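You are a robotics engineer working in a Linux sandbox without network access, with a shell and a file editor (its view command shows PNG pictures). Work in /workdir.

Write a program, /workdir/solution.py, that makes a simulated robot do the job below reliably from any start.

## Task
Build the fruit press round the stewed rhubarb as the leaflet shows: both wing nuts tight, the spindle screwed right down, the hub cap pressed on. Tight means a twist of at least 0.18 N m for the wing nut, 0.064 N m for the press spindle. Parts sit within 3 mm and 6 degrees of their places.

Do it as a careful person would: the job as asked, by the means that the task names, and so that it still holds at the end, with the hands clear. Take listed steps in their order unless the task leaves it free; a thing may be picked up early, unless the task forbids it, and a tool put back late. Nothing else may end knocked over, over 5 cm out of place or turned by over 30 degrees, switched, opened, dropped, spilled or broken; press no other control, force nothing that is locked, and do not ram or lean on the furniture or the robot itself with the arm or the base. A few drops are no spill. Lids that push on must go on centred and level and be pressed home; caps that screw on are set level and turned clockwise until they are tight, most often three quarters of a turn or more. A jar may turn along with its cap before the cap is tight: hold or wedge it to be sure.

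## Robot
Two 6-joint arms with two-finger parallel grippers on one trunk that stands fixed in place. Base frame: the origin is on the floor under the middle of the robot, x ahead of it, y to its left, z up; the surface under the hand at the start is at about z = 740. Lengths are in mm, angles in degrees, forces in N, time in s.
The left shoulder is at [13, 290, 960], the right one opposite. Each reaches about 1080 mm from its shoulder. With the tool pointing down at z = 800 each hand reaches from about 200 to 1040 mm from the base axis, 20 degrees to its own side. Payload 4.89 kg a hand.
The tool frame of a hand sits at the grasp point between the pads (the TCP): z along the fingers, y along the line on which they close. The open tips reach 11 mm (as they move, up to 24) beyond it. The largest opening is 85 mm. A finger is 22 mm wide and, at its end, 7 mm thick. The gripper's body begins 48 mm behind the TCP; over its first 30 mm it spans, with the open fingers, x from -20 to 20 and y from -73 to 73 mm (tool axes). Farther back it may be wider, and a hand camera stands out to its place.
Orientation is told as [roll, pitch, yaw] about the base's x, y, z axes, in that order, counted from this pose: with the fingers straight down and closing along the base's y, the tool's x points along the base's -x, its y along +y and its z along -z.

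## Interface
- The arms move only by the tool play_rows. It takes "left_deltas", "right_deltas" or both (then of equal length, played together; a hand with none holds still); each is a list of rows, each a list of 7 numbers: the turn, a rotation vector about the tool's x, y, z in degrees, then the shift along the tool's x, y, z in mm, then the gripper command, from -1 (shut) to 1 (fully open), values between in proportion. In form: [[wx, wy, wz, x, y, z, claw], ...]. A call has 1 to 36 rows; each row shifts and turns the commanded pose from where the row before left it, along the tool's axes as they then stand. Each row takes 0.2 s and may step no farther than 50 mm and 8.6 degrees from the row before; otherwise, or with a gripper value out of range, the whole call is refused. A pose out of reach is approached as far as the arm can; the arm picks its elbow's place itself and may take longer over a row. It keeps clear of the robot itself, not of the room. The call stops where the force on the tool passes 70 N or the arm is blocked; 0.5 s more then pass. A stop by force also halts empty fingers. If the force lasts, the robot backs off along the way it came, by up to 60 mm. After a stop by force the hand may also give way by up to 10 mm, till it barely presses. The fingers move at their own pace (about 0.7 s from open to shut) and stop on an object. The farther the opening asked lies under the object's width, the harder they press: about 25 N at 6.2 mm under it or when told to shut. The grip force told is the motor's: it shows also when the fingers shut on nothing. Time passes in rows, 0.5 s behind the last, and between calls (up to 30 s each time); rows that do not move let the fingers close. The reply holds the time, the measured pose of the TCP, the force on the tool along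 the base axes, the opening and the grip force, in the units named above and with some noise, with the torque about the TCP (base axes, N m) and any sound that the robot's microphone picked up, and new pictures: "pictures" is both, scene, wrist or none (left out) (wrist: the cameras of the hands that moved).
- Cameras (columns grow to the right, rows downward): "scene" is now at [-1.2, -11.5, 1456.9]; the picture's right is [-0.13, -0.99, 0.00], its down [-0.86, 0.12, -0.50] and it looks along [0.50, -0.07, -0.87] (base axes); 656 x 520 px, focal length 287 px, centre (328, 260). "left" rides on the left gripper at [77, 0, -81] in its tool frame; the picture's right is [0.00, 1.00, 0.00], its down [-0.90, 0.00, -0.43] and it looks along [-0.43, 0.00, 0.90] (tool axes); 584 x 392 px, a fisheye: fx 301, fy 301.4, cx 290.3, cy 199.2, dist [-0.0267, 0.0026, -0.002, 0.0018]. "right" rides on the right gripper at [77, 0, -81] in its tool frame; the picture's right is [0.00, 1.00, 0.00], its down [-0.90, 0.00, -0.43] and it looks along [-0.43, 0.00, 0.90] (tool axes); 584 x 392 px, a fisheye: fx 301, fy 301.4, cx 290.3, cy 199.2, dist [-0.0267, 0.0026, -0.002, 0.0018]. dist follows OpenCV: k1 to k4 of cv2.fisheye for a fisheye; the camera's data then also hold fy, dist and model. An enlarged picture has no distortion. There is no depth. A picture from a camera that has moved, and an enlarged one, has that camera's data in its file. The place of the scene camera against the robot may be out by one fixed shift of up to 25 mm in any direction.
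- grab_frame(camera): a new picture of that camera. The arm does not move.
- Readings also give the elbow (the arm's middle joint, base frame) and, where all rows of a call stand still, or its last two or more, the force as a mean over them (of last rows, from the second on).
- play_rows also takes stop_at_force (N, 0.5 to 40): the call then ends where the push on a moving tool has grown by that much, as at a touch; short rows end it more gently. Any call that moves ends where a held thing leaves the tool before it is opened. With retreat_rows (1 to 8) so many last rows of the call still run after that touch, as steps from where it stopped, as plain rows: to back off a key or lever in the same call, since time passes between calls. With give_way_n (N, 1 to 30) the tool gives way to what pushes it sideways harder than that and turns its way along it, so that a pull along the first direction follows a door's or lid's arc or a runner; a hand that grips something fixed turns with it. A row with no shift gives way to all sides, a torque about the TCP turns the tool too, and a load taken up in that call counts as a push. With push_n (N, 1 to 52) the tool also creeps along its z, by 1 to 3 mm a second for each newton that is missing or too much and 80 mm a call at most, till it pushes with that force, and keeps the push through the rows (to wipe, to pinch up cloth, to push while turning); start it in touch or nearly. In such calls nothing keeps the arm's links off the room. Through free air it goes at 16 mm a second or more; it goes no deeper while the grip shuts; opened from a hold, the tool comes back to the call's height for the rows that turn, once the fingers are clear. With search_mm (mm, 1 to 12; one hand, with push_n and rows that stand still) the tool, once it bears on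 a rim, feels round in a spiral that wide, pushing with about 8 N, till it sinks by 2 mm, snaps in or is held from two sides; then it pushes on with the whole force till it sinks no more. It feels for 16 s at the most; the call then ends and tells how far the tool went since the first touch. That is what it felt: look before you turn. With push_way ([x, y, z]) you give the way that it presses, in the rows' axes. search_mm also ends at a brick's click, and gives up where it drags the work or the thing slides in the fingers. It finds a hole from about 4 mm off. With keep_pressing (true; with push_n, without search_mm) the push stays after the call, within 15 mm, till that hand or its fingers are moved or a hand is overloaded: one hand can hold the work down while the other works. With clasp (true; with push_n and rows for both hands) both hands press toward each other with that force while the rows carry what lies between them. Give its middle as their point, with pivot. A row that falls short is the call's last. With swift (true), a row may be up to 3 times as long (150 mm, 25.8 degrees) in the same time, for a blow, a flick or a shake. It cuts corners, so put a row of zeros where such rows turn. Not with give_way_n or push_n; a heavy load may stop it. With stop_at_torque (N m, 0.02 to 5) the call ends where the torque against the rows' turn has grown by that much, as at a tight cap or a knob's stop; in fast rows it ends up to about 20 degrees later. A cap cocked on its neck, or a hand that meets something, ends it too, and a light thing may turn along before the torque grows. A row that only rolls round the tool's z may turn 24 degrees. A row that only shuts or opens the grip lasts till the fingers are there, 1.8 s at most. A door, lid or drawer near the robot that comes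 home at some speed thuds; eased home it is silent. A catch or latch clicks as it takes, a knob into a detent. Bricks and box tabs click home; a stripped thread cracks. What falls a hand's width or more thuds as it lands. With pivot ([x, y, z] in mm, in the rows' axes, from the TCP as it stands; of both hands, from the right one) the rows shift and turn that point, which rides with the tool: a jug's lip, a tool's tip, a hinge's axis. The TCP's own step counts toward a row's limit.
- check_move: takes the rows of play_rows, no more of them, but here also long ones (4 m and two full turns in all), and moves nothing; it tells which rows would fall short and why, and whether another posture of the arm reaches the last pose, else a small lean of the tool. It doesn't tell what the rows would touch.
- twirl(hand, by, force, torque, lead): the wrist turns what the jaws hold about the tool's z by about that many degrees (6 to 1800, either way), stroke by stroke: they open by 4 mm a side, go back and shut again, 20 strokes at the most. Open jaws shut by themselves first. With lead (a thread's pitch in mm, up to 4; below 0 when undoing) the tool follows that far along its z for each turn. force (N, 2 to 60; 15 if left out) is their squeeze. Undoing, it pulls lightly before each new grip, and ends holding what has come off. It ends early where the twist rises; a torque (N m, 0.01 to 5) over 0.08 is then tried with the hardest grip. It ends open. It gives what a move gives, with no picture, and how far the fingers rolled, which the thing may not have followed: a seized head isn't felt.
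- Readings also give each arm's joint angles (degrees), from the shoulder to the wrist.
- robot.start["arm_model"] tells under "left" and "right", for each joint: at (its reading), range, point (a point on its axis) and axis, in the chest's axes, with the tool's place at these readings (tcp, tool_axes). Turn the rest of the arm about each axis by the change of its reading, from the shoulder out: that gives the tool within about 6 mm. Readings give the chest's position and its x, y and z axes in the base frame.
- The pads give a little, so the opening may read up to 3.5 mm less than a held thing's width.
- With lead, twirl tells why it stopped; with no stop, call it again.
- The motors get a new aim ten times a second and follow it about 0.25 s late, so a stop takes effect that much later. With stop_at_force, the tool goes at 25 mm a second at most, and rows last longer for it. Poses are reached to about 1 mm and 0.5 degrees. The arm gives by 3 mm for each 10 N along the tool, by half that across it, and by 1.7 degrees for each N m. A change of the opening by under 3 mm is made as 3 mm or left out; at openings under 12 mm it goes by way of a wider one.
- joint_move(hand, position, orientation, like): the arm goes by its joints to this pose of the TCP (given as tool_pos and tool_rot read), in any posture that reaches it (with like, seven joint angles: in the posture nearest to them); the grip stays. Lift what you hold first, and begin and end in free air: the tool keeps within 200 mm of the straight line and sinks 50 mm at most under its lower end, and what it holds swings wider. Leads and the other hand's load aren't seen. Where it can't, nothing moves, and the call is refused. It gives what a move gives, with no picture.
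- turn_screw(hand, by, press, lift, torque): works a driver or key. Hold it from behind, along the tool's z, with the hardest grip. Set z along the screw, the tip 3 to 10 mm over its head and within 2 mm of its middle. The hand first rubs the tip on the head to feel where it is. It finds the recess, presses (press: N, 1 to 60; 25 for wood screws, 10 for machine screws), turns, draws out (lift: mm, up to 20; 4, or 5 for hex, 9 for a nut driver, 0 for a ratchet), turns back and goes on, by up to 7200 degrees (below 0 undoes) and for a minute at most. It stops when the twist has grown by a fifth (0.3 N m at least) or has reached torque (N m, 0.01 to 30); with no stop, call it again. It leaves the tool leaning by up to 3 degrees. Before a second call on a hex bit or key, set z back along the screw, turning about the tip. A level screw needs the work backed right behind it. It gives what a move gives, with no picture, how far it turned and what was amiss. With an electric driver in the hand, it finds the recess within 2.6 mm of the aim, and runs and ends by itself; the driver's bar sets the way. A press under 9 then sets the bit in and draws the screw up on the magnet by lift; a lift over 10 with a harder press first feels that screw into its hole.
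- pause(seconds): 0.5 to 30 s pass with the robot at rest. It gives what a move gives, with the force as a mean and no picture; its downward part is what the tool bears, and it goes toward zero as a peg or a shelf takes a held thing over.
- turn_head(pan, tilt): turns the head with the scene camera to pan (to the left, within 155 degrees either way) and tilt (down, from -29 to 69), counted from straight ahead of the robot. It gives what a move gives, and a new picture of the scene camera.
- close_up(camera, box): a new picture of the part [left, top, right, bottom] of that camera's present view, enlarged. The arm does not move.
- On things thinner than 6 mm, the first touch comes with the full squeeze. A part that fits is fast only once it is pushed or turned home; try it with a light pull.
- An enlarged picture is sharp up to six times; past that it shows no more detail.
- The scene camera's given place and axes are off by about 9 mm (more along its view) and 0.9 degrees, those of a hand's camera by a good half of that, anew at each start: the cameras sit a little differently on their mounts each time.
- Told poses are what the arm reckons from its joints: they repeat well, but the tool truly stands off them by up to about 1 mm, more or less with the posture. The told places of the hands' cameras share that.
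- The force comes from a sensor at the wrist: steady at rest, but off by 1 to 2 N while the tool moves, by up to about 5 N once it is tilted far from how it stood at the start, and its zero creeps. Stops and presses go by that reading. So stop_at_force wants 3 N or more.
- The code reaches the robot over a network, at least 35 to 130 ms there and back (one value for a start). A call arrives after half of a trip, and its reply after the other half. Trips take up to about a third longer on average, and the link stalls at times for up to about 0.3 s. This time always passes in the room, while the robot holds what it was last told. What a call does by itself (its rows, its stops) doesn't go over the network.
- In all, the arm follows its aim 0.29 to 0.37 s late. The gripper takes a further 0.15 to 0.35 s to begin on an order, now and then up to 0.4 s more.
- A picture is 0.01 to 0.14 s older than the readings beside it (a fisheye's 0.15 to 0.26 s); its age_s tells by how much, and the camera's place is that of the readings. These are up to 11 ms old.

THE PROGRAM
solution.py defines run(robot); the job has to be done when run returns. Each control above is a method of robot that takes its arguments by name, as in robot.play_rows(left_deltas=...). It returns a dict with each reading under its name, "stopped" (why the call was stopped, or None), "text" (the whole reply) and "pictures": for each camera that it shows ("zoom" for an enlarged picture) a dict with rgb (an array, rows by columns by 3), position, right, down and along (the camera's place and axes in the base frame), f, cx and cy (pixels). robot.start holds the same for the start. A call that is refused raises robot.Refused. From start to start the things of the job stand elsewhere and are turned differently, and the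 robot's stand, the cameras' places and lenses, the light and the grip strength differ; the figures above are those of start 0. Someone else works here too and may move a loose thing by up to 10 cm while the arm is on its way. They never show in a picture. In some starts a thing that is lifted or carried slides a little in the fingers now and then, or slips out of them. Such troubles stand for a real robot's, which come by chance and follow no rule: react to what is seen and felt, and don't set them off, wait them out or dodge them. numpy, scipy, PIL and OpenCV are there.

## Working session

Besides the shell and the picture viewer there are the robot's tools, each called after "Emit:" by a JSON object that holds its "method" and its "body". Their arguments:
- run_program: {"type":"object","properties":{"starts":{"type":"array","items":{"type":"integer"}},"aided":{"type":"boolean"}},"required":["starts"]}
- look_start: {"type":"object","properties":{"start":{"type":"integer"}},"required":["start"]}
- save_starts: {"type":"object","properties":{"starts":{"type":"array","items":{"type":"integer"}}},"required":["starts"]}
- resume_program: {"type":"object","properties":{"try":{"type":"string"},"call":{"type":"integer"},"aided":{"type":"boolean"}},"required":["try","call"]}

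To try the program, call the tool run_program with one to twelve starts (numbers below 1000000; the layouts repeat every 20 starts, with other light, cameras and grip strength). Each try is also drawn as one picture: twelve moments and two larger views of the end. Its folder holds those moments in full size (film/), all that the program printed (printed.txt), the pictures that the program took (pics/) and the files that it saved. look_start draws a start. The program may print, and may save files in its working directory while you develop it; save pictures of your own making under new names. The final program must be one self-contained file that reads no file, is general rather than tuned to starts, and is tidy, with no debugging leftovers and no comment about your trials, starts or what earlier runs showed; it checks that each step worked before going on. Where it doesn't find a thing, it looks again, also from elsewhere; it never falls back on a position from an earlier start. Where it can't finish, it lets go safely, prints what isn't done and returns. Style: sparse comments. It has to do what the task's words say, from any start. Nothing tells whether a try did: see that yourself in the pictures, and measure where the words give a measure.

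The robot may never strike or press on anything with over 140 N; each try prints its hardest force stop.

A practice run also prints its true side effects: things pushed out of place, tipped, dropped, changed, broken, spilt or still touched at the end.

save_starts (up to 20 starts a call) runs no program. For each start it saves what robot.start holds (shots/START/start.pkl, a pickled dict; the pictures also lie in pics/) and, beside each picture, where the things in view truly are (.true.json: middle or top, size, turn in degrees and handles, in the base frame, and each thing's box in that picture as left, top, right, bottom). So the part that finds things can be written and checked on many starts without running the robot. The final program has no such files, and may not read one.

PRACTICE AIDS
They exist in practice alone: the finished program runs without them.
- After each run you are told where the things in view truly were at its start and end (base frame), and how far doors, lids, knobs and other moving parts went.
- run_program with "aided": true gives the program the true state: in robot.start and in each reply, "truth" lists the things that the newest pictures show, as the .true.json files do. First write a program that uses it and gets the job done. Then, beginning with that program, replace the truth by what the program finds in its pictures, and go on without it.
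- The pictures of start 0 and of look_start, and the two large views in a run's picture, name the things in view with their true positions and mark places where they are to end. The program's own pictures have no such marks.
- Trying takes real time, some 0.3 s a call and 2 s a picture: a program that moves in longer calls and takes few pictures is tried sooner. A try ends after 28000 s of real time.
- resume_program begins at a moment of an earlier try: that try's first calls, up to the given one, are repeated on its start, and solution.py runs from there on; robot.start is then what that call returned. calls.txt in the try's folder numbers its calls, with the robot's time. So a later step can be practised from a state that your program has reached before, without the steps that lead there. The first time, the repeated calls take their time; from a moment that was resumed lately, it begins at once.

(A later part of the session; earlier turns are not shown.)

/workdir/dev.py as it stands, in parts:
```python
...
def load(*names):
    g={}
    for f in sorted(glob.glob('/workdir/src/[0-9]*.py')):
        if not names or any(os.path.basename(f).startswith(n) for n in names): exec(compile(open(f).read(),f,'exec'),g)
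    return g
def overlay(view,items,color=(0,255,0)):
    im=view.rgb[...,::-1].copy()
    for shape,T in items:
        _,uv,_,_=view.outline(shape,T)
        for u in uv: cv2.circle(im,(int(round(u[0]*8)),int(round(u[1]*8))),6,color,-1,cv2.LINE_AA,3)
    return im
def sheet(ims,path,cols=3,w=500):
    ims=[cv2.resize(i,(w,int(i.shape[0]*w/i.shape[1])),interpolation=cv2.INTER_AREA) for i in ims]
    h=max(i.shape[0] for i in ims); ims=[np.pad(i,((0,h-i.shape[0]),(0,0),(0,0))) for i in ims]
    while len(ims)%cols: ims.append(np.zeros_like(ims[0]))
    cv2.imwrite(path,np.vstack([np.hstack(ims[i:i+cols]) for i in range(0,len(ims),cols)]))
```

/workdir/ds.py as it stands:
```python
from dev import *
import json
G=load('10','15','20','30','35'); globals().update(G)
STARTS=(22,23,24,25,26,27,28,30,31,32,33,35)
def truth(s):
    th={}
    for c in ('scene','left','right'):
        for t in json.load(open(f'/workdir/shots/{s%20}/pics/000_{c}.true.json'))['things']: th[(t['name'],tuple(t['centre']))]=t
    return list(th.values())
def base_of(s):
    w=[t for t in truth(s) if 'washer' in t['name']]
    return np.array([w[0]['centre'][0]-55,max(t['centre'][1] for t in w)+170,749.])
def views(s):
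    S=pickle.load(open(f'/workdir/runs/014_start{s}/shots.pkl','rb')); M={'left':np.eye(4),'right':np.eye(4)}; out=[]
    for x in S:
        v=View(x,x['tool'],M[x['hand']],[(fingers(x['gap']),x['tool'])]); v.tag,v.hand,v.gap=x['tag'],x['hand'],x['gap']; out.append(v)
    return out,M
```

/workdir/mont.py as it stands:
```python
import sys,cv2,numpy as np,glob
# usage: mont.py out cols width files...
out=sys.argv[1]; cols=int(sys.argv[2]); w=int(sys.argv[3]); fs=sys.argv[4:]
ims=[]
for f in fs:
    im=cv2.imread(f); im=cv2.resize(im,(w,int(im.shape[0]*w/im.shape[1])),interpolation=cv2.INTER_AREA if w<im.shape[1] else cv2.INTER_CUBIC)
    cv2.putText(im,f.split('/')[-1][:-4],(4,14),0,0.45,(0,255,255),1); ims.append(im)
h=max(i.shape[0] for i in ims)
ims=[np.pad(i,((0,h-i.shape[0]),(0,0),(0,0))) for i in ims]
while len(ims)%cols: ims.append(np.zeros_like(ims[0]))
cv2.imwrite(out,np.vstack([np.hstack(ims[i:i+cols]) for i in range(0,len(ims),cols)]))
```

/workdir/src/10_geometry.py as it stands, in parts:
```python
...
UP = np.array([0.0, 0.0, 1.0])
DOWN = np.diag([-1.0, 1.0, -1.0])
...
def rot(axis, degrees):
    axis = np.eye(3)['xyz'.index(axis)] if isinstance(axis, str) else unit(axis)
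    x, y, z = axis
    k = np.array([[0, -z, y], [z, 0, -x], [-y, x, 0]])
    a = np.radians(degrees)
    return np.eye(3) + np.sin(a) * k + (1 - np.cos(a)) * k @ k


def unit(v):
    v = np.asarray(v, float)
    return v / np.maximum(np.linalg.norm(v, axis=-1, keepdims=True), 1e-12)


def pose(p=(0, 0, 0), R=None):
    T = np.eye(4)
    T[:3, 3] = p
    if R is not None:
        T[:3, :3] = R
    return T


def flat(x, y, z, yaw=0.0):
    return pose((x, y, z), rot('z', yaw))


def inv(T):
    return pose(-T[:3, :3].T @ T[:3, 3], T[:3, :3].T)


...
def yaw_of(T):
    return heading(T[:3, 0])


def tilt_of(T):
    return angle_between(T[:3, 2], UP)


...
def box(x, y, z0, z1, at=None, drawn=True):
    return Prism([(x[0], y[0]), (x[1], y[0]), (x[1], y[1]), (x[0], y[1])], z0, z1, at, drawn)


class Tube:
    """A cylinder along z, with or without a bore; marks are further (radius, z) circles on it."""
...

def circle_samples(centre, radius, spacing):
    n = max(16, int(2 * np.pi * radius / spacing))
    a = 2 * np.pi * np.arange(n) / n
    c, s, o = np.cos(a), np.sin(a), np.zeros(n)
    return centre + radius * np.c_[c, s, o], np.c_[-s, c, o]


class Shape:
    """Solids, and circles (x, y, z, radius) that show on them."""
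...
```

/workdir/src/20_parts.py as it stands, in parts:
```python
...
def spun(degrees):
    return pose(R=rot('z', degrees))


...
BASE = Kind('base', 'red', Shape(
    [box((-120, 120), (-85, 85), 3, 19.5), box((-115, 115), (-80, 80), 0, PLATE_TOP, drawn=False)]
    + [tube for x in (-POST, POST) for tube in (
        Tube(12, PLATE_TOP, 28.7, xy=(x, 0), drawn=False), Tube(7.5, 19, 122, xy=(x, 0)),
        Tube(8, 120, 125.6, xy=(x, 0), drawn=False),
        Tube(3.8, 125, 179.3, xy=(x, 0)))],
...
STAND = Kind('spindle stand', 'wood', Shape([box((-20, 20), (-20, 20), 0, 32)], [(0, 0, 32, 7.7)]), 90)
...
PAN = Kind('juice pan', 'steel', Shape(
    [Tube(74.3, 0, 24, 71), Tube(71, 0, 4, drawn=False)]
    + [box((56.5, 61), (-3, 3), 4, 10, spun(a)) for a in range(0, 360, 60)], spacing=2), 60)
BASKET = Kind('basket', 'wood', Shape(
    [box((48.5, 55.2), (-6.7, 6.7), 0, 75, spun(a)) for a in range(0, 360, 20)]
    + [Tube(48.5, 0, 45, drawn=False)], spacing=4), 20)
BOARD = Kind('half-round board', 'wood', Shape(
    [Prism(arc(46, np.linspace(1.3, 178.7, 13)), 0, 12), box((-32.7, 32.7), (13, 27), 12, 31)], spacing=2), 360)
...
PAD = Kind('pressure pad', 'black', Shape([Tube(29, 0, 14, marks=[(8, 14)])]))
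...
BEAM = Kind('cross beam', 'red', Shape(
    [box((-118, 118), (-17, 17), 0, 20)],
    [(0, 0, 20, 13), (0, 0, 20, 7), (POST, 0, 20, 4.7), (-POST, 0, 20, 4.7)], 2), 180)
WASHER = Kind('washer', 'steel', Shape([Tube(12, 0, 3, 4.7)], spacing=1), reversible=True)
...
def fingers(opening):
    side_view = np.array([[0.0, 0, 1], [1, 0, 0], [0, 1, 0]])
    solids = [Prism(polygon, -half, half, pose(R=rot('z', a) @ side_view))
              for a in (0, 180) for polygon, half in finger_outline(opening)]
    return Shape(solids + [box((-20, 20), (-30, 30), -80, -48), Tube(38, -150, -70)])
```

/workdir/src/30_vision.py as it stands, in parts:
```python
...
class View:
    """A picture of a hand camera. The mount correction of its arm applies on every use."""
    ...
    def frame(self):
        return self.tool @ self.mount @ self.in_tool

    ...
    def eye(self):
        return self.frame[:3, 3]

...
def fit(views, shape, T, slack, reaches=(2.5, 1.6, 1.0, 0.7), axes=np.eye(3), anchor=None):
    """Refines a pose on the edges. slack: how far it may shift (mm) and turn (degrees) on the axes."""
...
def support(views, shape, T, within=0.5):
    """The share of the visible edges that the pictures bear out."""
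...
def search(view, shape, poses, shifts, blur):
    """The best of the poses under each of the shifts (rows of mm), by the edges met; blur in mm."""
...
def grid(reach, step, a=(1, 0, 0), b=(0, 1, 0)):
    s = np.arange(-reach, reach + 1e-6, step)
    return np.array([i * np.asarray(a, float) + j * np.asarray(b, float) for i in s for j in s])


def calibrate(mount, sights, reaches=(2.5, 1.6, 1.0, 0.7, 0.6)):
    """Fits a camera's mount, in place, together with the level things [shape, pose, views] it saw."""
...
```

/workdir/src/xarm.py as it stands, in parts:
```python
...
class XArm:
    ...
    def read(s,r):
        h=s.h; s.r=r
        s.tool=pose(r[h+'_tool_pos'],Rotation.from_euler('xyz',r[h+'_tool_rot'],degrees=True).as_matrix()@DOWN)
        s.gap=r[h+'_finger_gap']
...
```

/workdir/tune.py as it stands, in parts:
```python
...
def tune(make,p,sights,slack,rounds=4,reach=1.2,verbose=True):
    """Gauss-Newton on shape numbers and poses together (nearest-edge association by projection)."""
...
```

```bash
cd /workdir && cat x5.py; cut -c1-200 runs/013_start1/log.txt | head -50; python3 mont.py pics/a.png 4 480 runs/002_start0/pics/00[1-8]_zoom.png
```

```text
def run(robot):
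    global SCENE
    SCENE=robot.grab_frame(camera='scene')['pictures']['scene']
    R=XArm(robot,'right'); R.opening=0
    def fix(T):
        R.aim=R.tool.copy(); R.go(T,settle=2,tag='fix')
    for k in range(4):
        R.read(robot.twirl(hand='right',by=900,lead=1.25,torque=0.3,force=20)); R.show('twirl'); log(R.r['text'][-400:])
        t=truth(robot,'right','nut',(440,-160))
        if 'twist' in R.r['text'] and t['centre'][2]<934: break
    R.held(70)
    R.aim=R.tool.copy(); R.rel((0,0,50),opening=54)
    # spindle by its stub
    S=pose((558,-263,764),rot('z',115)@rot('y',90))@pose((0,0,-48))
    G=pose(apply(S,(0,0,84)),rot('z',115+180)@rot('y',-35)@DOWN)@pose((0,0,-15))
    R.over(shifted(G,(0,0,40)),z=1010,opening=22,settle=2); R.zoom((558,-263,764),130); fix(shifted(G,(0,0,20)))
    R.go(G,stop_at_force=8,tag='at spindle'); R.grip(0); R.rel((0,0,70),settle=2,tag='lifted'); R.held(150)
    grip=inv(G)@S
    P=tool_at((0,0,0),-40,55); P=shifted(P,np.array([590,-240,749])-(P@grip)[:3,3]); log(tilt_of(P@grip),solve_arm('right',P[None])[0])
    R.go(shifted(R.aim,(0,0,40)),shifted(P,(0,0,60)),settle=2); fix(shifted(P,(0,0,38))); R.held(200)
    R.rel((0,0,-44),stop_at_force=8,tag='down',step=5); R.grip(22)
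    R.go(R.aim@pose((0,0,-50)),tool_at((590,-240,900),0),settle=2,opening=46)
    t=truth(robot,'right','spindle',(590,-240)); R.zoom((590,-240,800),100); scene(robot,(590,-240,800),160)
    c=np.array(t['centre'],float)
    T=tool_at(c+(0,0,1+tips(30)),0)
    fix(shifted(T,(0,0,30))); R.go(T,stop_at_force=8,tag='at knurl'); R.grip(0)
    T=tool_at((440.5,-60,919+49+tips(30)),0)
    R.over(shifted(T,(0,0,15)),z=1060,settle=2); fix(shifted(T,(0,0,5))); R.held(120)
    R.rel((0,0,-45),stop_at_force=8,tag='down',step=5); R.held(120); scene(robot,(440,-60,930),200)
    for k in range(4):
        R.rows([[0,0,15,0,0,0,-1]]*3,push_n=5,stop_at_torque=0.15); R.show('turn')
    for k in range(6):
        R.read(robot.twirl(hand='right',by=720,lead=3,torque=0.11,force=20)); R.show('twirl'); log(R.r['text'][-400:])
        t=truth(robot,'right','spindle',(440,-60))
        if t['centre'][2]<936.5: break
    scene(robot,(440,-60,930),200)
twirl      317.6 [440.6, -159.1, 957.5] [0.2, 0.2, -89.7] err [ 0.3  0.5 -1.9] F [-0.4, -0.1, 0.0] T [0.0, -0.05, 0.03] gap 61.6 0.1  ['stops so far: 1, the hardest at 70 N', 'fingers rolled: 900.0', 
 [-0.18, 0.04, -0.37]
right_torque: [0.0, -0.05, 0.03]
right_finger_gap: 61.6
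right_gripper_force: 0.1
right_joint angles: [17.4, -0.7, 0.0, 119.0, 118.6, 89.8, 107.1]
right_elbow: [53.1, -415.0, 1384.9]
chest position: [0.1, 0.0, 960.0]
chest axes: [[1.0, 0.0, 0.0], [0.0, 1.0, 0.0], [0.0, 0.0, 1.0]]
head pan, tilt: [-6.5, 56.8]
stops so far: 1, the hardest at 70 N
fingers rolled: 900.0
strokes: 6
truth {'name': 'wing nut', 'centre': [440.0, -160.0, 937.0], 'size': [42.0, 17.0, 22.0], 'yaw': 1.0, 'tilt': 0, 'foot_top_z': [926.0, 948.0]}
twirl      384.4 [440.2, -159.9, 956.3] [0.6, 0.4, -89.2] err [-0.1 -0.3 -3.1] F [-0.5, -0.1, -0.3] T [0.01, -0.08, 0.03] gap 62.1 0.0  ['stops so far: 1, the hardest at 70 N', 'fingers rolled: 900.0'
-0.47, -0.14, -0.13]
right_torque: [0.01, -0.08, 0.03]
right_finger_gap: 62.1
right_gripper_force: 0.0
right_joint angles: [17.3, -0.9, 0.0, 119.5, 119.4, 89.8, 106.5]
right_elbow: [52.0, -415.1, 1385.1]
chest position: [0.1, 0.0, 960.0]
chest axes: [[1.0, 0.0, 0.0], [0.0, 1.0, 0.0], [0.0, 0.0, 1.0]]
head pan, tilt: [-6.5, 56.8]
stops so far: 1, the hardest at 70 N
fingers rolled: 900.0
strokes: 6
truth {'name': 'wing nut', 'centre': [440.0, -160.0, 933.0], 'size': [42.0, 17.0, 22.0], 'yaw': -179.0, 'tilt': 0, 'foot_top_z': [922.0, 944.0]}
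twirl      415.3 [440.3, -159.7, 955.9] [0.4, -0.5, -44.4] err [ 0.  -0.1 -3.5] F [0.2, 0.1, 0.2] T [0.04, -0.07, 0.02] gap 16.0 24.7 STOP ['stops so far: 1, the hardest at 70 N', 'fingers rolled: 164
 [0.04, -0.07, 0.02]
right_finger_gap: 16.0
right_gripper_force: 24.7
right_joint angles: [17.6, -0.7, 0.0, 119.4, 119.3, 90.2, 62.0]
right_elbow: [53.1, -415.1, 1384.8]
chest position: [0.1, 0.0, 960.0]
chest axes: [[1.0, 0.0, 0.0], [0.0, 1.0, 0.0], [0.0, 0.0, 1.0]]
head pan, tilt: [-6.5, 56.8]
stops so far: 1, the hardest at 70 N
fingers rolled: 164.0
strokes: 2
stopped: the grip shut on nothing
truth {'name': 'wing nut', 'centre': [440.0, -160.0, 933.0], 'size': [42.0, 17.0, 22.0], 'yaw': -24.0, 'tilt': 0, 'foot_top_z': [922.0, 944.0]}
twirl      427.4 [440.3, -159.6, 955.9] [0.4, -0.5, -54.7] err [ 0.   0.  -3.5] F [-0.4, -0.6, 0.0] T [0.08, -0.08, 0.01] gap 25.3 0.0 STOP ['stops so far: 1, the hardest at 70 N', 'fingers rolled: 8.
ht_finger_gap: 25.3
right_gripper_force: 0.0
right_joint angles: [17.7, -0.6, 0.0, 119.3, 119.2, 90.4, 72.5]
right_elbow: [53.1, -415.1, 1384.8]
chest position: [0.1, 0.0, 960.0]
chest axes: [[1.0, 0.0, 0.0], [0.0, 1.0, 0.0], [0.0, 0.0, 1.0]]
head pan, tilt: [-6.5, 56.8]
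```

View /workdir/pics/a.png

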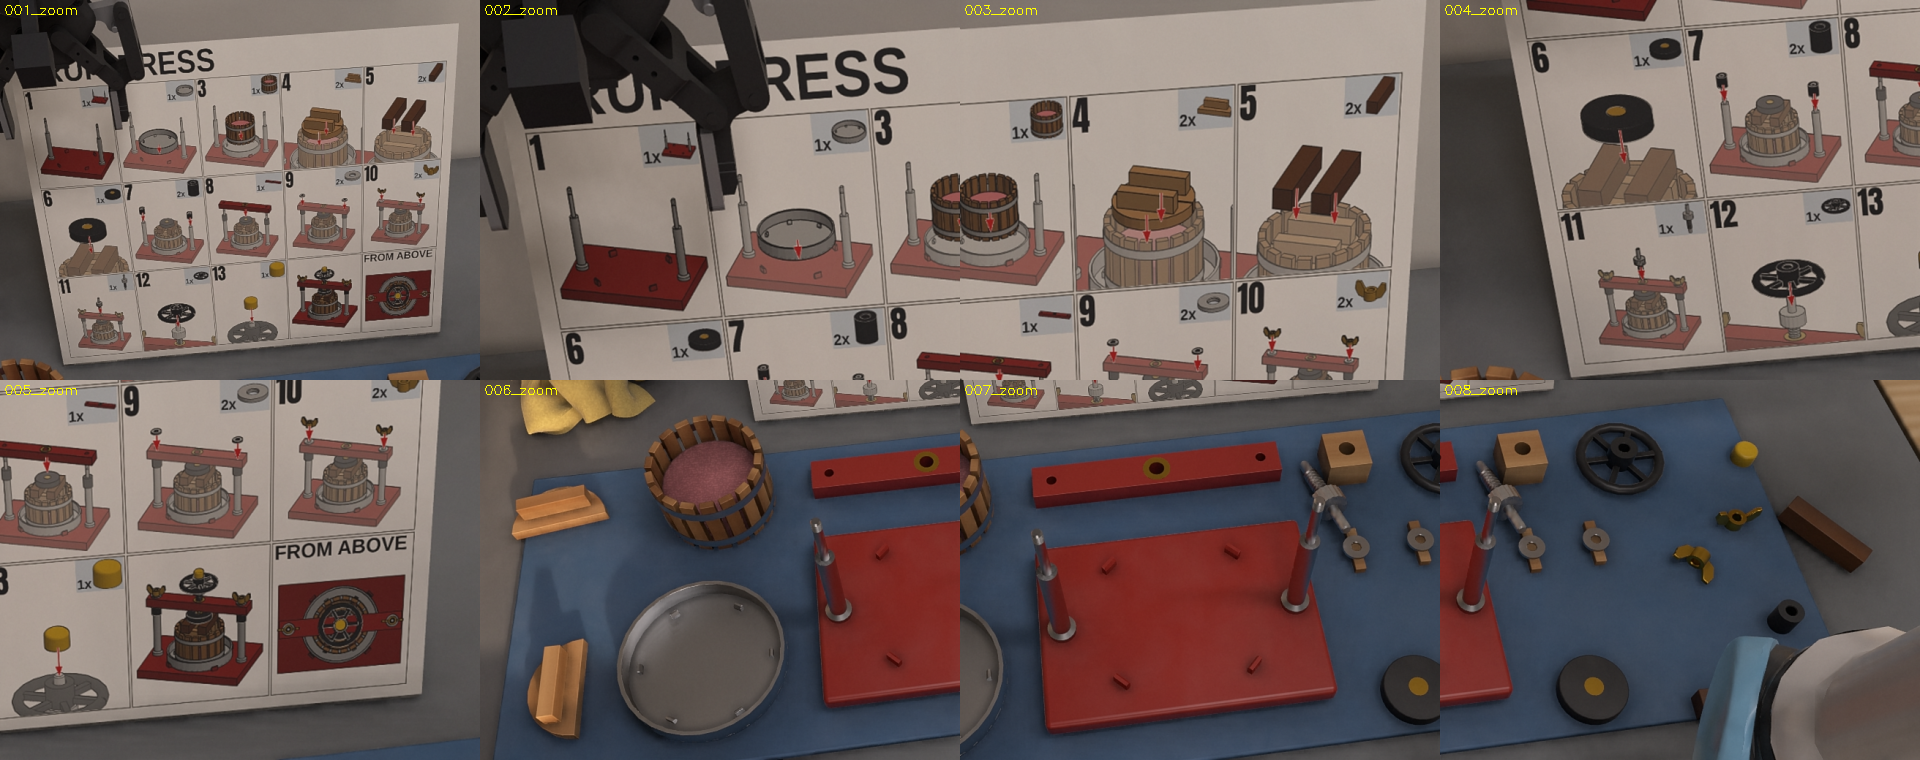

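```bash
cd /workdir && cat > d6.py <<'E'
from tune import *
S=pickle.load(open('runs/006_start0/shots.pkl','rb'))
M={'left':np.eye(4),'right':np.eye(4)}
def tool(r,h): return pose(r[h+'_tool_pos'],Rotation.from_euler('xyz',r[h+'_tool_rot'],degrees=True).as_matrix()@DOWN)
def camT(c):
    u,_,vt=np.linalg.svd(np.c_[c['right'],c['down'],c['along']]); return pose(c['position'],u@vt)
st=pickle.load(open('shots/0/start.pkl','rb'))
IT={h:inv(tool(st,h))@camT(st['pictures'][h]) for h in M}
V={}
for s in S:
    t=camT(s)@inv(IT[s['hand']]); V.setdefault(s['tag'],[]).append(View(s,t,M[s['hand']],[(fingers(85),t)]))
R1=(8,8,6,6,4,4,3,2.5,1.6,1,.7,.6)
sg=[[WASHER.shape,flat(395,-290,757),V['washer']],[BEAM.shape,flat(500,-60,749,90),V['beam']+V['base']],[PAD.shape,flat(254,-248,749),V['pad']],[STAND.shape,flat(490,-240,749),V['stand']],[BASE.shape,flat(340,-60,749,90),V['base']+V['stud']]]
calibrate(M['right'],sg,R1)
sl=[[PAN.shape,flat(315,165,749,90),V['pan']],[BASKET.shape,flat(491,153,749,-136),V['basket']],[BOARD.shape,flat(305,299,749,0)@pose((0,-24,0)),V['board']]]
calibrate(M['left'],sl,R1)
E
cat > t_d.py <<'E'
from d6 import *
for sh,T,vs in sg+sl: print(T[:3,3],round(yaw_of(T),1),[round(float(support([v],sh,T)),2) for v in vs])
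ims=[]
for sh,T,vs in sl: ims+=[overlay(v,[(sh,T)]) for v in vs[:3]]
sheet(ims,'pics/a.png',3,560)
ims=[v.rgb[...,::-1] for k in ('stand','wheel','cap','collar','washer') for v in V[k]]
sheet(ims[:12],'pics/b.png',4,450)
E
python3 t_d.py
```

```text
[ 395.24 -290.02  757.18] 0.6 [0.94, 0.97, 0.97]
[500.03 -60.2  747.66] 90.1 [1.0, 0.95, 0.99, 0.78, 0.93]
[ 254.14 -248.16  748.03] 0.5 [1.0, 0.72]
[ 490.05 -240.14  749.07] 0.1 [1.0, 1.0, 0.98]
[339.69 -60.45 749.51] 90.1 [0.96, 0.67, 0.79, 0.99, 0.91, 0.88]
[314.93 164.89 748.98] 89.5 [0.9, 0.78, 0.83]
[490.79 152.53 748.71] -135.5 [0.99, 0.78, 0.82]
[304.76 274.55 749.53] 0.0 [0.86, 0.96, 0.95, 0.9]
```

View /workdir/pics/a.png

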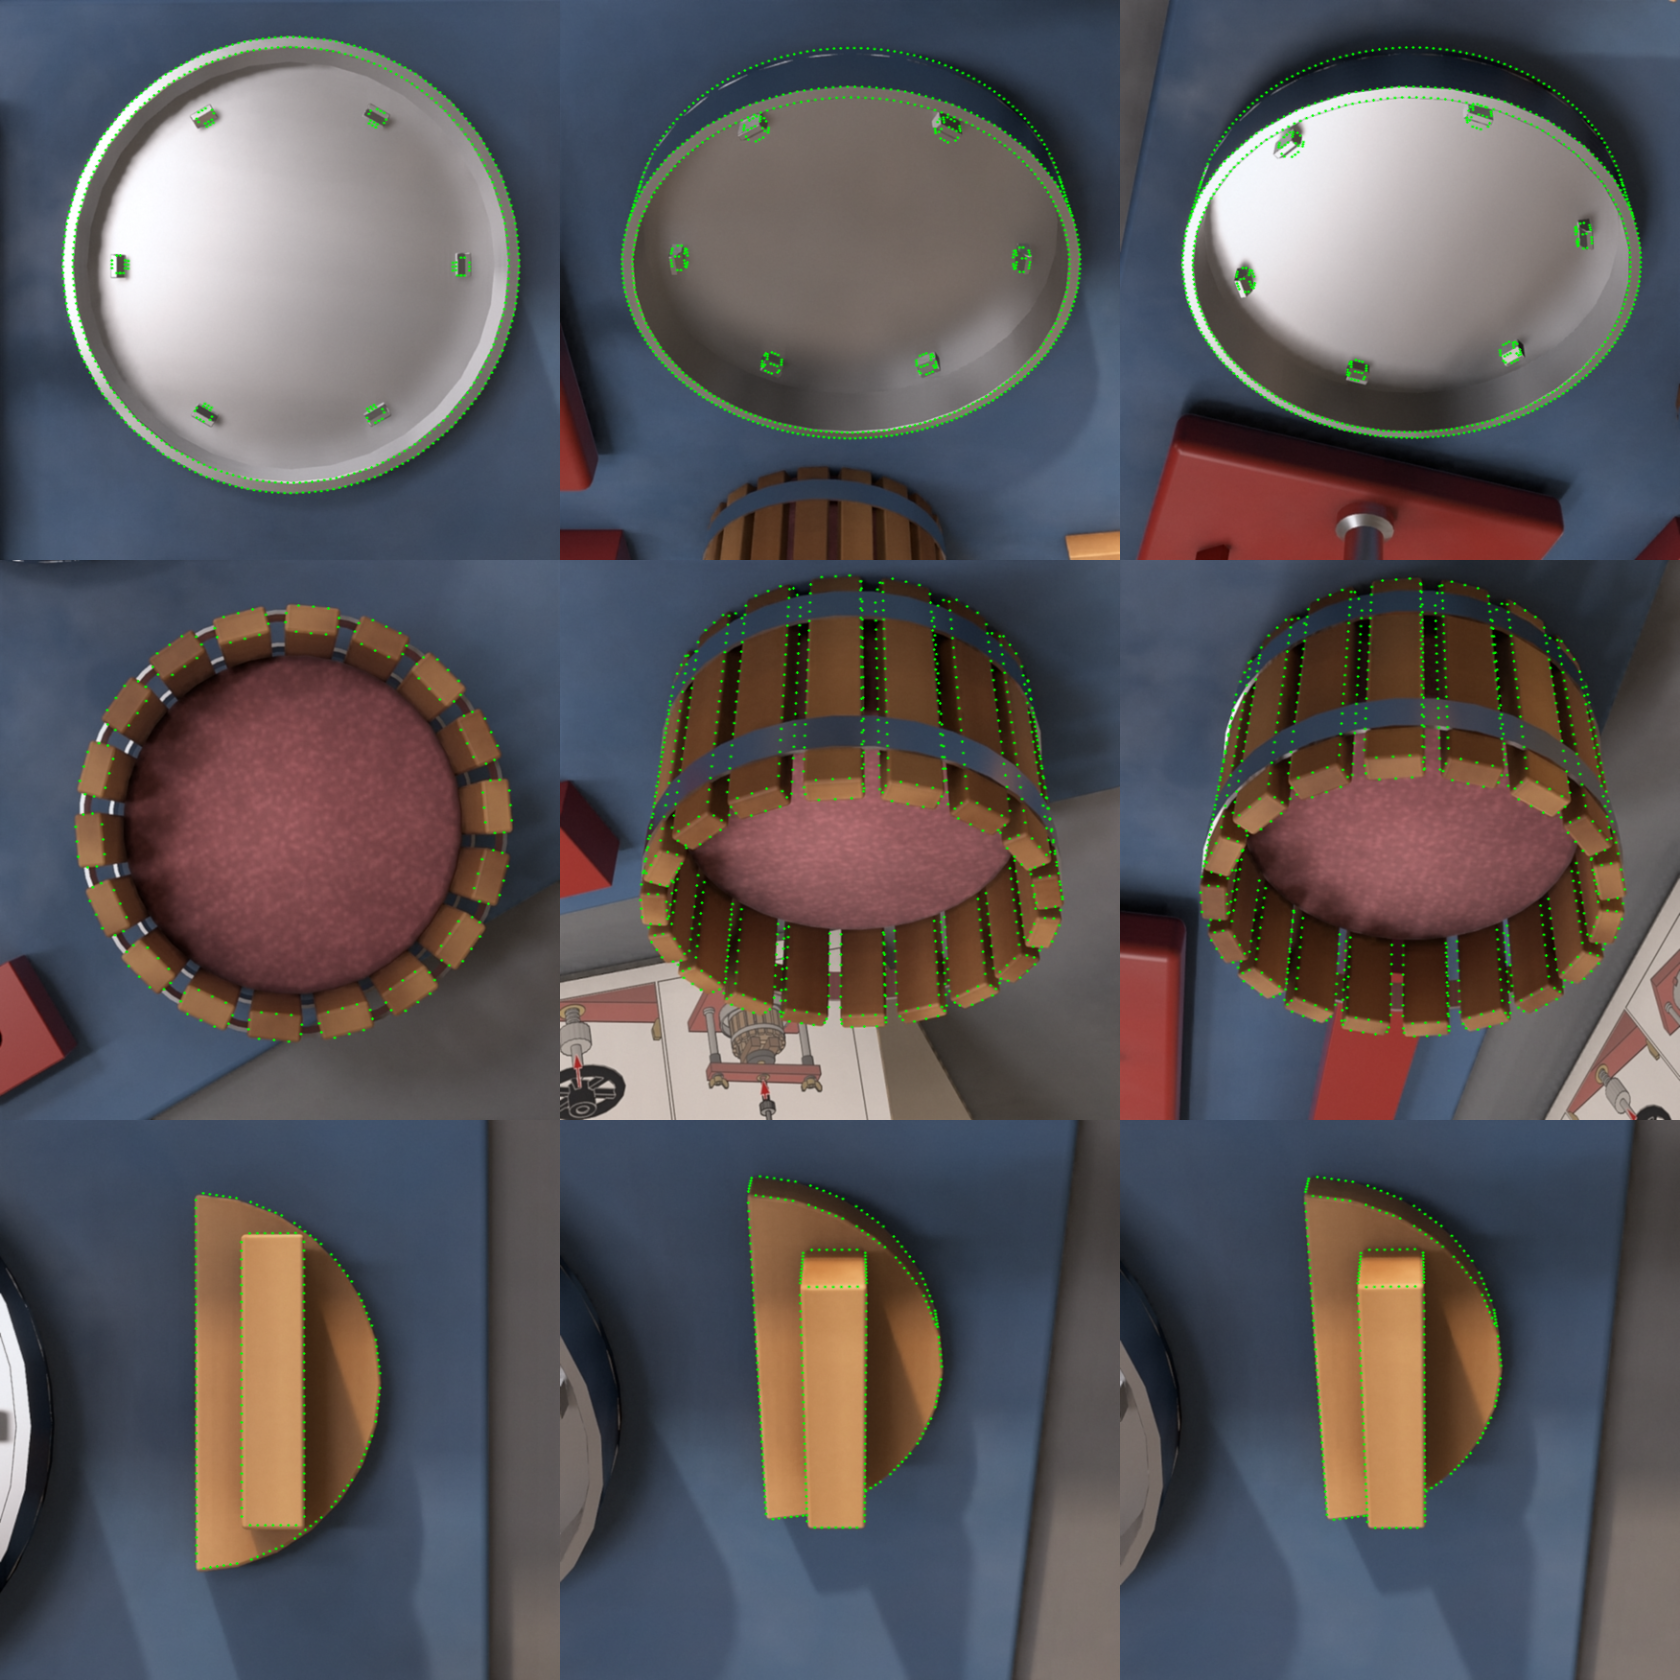

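View /workdir/pics/b.png

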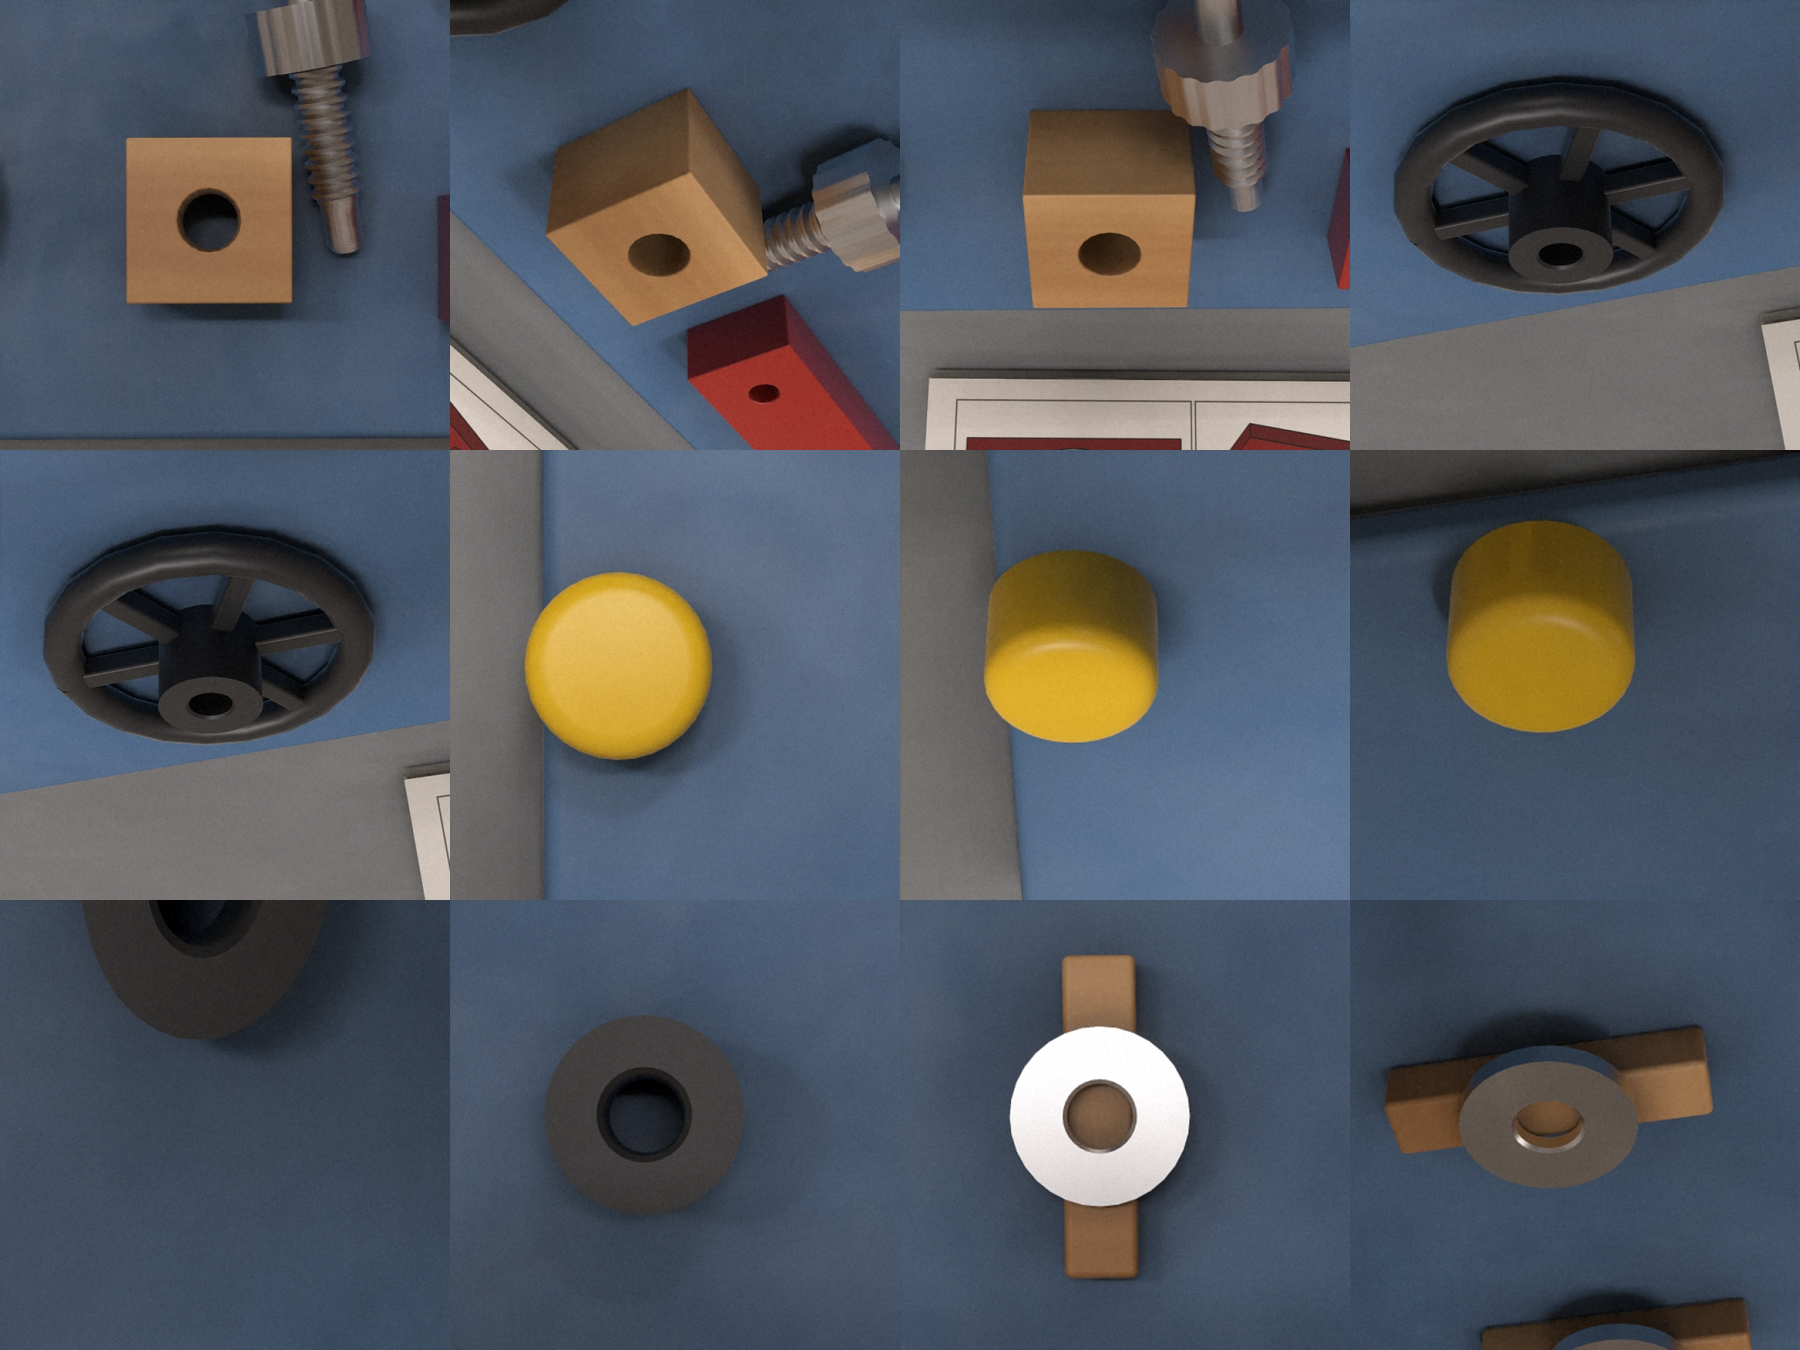

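```bash
cd /workdir && python3 - <<'E'
s=open('src/10_geometry.py').read()
s=s.replace('''def circle_samples(centre''','''class Ring(Tube):
    """A torus round z."""

    def __init__(self, radius, z, girth):
        super().__init__(radius + 0.7 * girth, z - 0.7 * girth, z + 0.7 * girth, radius - 0.7 * girth)
        self.core, self.girth = (z * UP, radius), girth
        self.corners = Tube(radius + girth, z - girth, z + girth).corners

    def edges(self, eye, spacing):
        P, tangent = circle_samples(*self.core, spacing)
        aside = self.girth * unit(np.cross(tangent, eye - P))
        return [(P + aside, tangent), (P - aside, tangent)]


def circle_samples(centre''')
open('src/10_geometry.py','w').write(s)
E
cat > t_d.py <<'E'
from d6 import *
ims=[]
sl6=np.array([2,2,.3,.3,.3,3.])
def wheel(p): return Shape([Tube(p[0],0,p[1],p[2]),Ring(p[3],p[4],p[4])]+[box((p[0],p[3]-p[4]),(-p[5],p[5]),p[6],p[7],spun(a)) for a in range(0,360,60)])
T=flat(485,-340,749,90); s=[[T,V['wheel']]]
p=tune(wheel,[13,22.4,5.3,40,4.5,3,2,6],s,sl6,5); print(s[0][0][:3,3]); ims+=[overlay(v,[(wheel(p),s[0][0])]) for v in V['wheel'][:1]]
def cap(p): return Shape([Tube(p[0],0,p[1],drawn=False),Tube(p[0],0,p[1]-1)],spacing=1)
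def cap(p): return Shape([Tube(p[0],0,p[1])],spacing=1)
v=V['cap'][0]; c=v.eye+v.frame[:3,2]*(v.eye[2]-760)/-v.frame[2,2]
T=search(v,cap([11,15]),[flat(*c[:2],749)],grid(25,.5),.4)[0][1]; s=[[T,V['cap']]]
p=tune(cap,[11,15],s,sl6,5,2); print(s[0][0][:3,3]); ims+=[overlay(v,[(cap(p),s[0][0])]) for v in V['cap']]
def sp(p): return Shape([Tube(p[0],0,p[1]),Tube(p[2],p[1],p[3]),Tube(p[4],p[3],p[5]),Tube(p[6],p[5],96)])
p=[3.5,14,6.3,48,15,64,4.3]; vs=V['stand']+V['washer']+V['base']+V['beam']
c=[]
for a in range(0,360,4):
  for t in (78,90,102): c.append(pose((452,-212,763),rot('z',a)@rot('y',t))@pose((0,0,-48)))
T=search(V['stand'][0],sp(p),c,grid(4,1),.5)[0][1]; T,sc=fit(vs,sp(p),T,np.array([3,3,3,3,3,3.])); print(sc,tilt_of(T)); s=[[T,vs]]
p=tune(sp,p,s,np.array([2,2,2,2,2,2.]),5); ims+=[overlay(v,[(sp(p),s[0][0])]) for v in V['stand']+V['base'][:1]]
sheet(ims,'pics/a.png',4,450)
E
python3 t_d.py
```

```text
0 [12.92 22.51  5.48 39.24  4.15  2.91  2.77  8.03] 0.745
1 [12.9  22.21  5.34 39.21  4.06  2.91  2.45  7.78] 0.775
2 [12.9  22.08  5.29 39.23  4.    2.9   2.26  7.62] 0.8
3 [12.9  22.02  5.28 39.26  3.94  2.9   2.18  7.56] 0.802
4 [12.9  21.99  5.28 39.33  3.85  2.9   2.13  7.51] 0.8
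[ 485.1  -340.03  749.13]
0 [10.9  13.74] 0.986
1 [10.95 13.45] 0.993
2 [10.97 13.35] 0.996
3 [10.97 13.31] 0.993
4 [10.98 13.27] 0.993
[ 472.05 -460.    749.26]
0.36034254345482564 101.48880497625869
0 [ 3.13 14.    6.25 47.92 14.85 63.78  4.51] 0.37
1 [ 2.9  14.1   6.16 47.91 14.73 63.72  4.63] 0.377
2 [ 2.81 14.14  6.1  47.9  14.71 63.68  4.66] 0.383
3 [ 2.76 14.14  6.07 47.92 14.68 63.64  4.67] 0.384
4 [ 2.75 14.14  6.06 47.94 14.64 63.64  4.67] 0.381
```

View /workdir/pics/a.png

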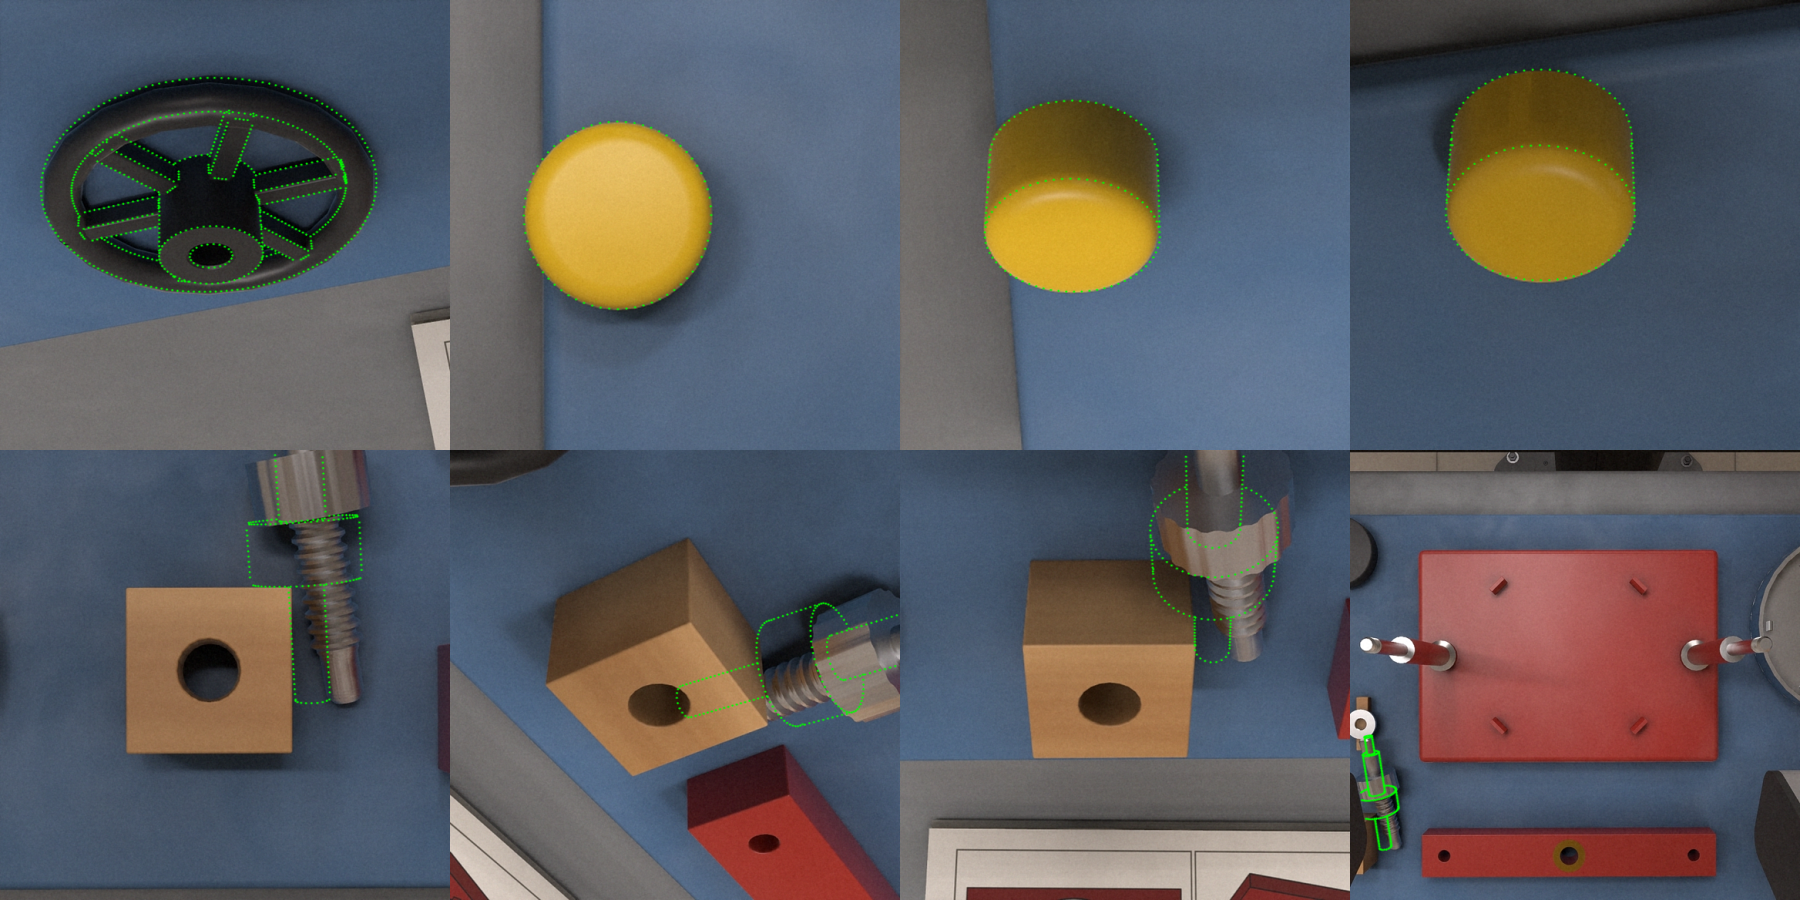

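```bash
cd /workdir && cat > t_d.py <<'E'
from d6 import *
ims=[]
sl6=np.array([2,2,.3,.3,.3,3.])
def wheel(p): return Shape([Tube(p[0],0,p[1],p[2]),Ring(p[3],p[8],p[4])]+[box((p[0],p[3]-p[4]),(-p[5],p[5]),p[6],p[7],spun(a)) for a in range(0,360,60)])
T=flat(485,-340,749,90); s=[[T,V['wheel'][:1]]]
p=tune(wheel,[13,22,5.3,40,4.5,3,2,8,5.5],s,sl6,5); print(s[0][0][:3,3]); ims+=[overlay(v,[(wheel(p),s[0][0])]) for v in V['wheel'][:1]]
def sp(p): return Shape([Tube(p[0],0,p[1]),Tube(p[2],p[1],p[3]),Tube(p[4],p[3],p[5]),Tube(p[6],p[5],96)])
p=[3.5,14,6,48,15,64,4.5]; vs=V['stand']+V['washer'][1:]+V['beam']
c=[]
for a in range(170,210,2):
  for t in (78,): c.append(pose((452,-212,763),rot('z',a)@rot('y',t))@pose((0,0,-48)))
T=search(V['stand'][0],sp(p),c,grid(4,1),.5)[0][1]; T,sc=fit(vs,sp(p),T,np.array([3,3,3,3,3,3.])); print(sc,tilt_of(T)); s=[[T,vs]]
p=tune(sp,p,s,np.array([2,2,2,2,2,2.]),5); ims+=[overlay(v,[(sp(p),s[0][0])]) for v in V['stand']]
# leaflet + mat
def card(p): return Shape([box((-p[0],p[0]),(0,p[1]),-2,0,pose((0,0,p[3]),rot('x',p[2])))],spacing=4)
def tri(pts):
    A=[];b=[]
    for c,u in pts:
        d=unit(np.array(c['along'])+(u[0]-c['cx'])/c['f']*np.array(c['right'])+(u[1]-c['cy'])/c['f']*np.array(c['down'])); Q=np.eye(3)-np.outer(d,d); A.append(Q); b.append(Q@c['position'])
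    return np.linalg.lstsq(np.vstack(A),np.concatenate(b),rcond=None)[0]
for s in (0,1,7,11): ims.append(cv2.imread(f'shots/{s}/pics/000_scene.png'))
sheet(ims,'pics/a.png',4,450)
sheet([cv2.imread(f'shots/{s}/pics/000_{c}.png') for s in (1,3,6) for c in ('left','right')],'pics/b.png',3,584)
E
python3 t_d.py
```

```text
0 [12.94 22.05  5.3  39.66  4.17  2.91  2.35  7.72  4.49] 0.766
1 [12.94 22.02  5.31 39.35  4.31  2.93  2.31  7.64  4.08] 0.821
2 [12.94 21.99  5.31 39.09  4.44  2.92  2.25  7.57  3.91] 0.826
3 [12.94 21.98  5.31 38.91  4.52  2.91  2.2   7.55  3.86] 0.824
4 [12.93 21.99  5.31 38.79  4.55  2.91  2.17  7.55  3.84] 0.831
[ 485.25 -340.07  748.97]
0.7014253461086861 77.91640876128577
0 [ 3.38 13.86  6.32 48.09 15.01 64.22  4.53] 0.757
1 [ 3.33 13.91  6.51 48.19 15.   64.34  4.52] 0.761
2 [ 3.23 14.01  6.64 48.27 15.01 64.43  4.53] 0.765
3 [ 3.19 14.11  6.74 48.33 15.04 64.49  4.54] 0.764
4 [ 3.14 14.22  6.83 48.38 15.1  64.54  4.56] 0.789
```

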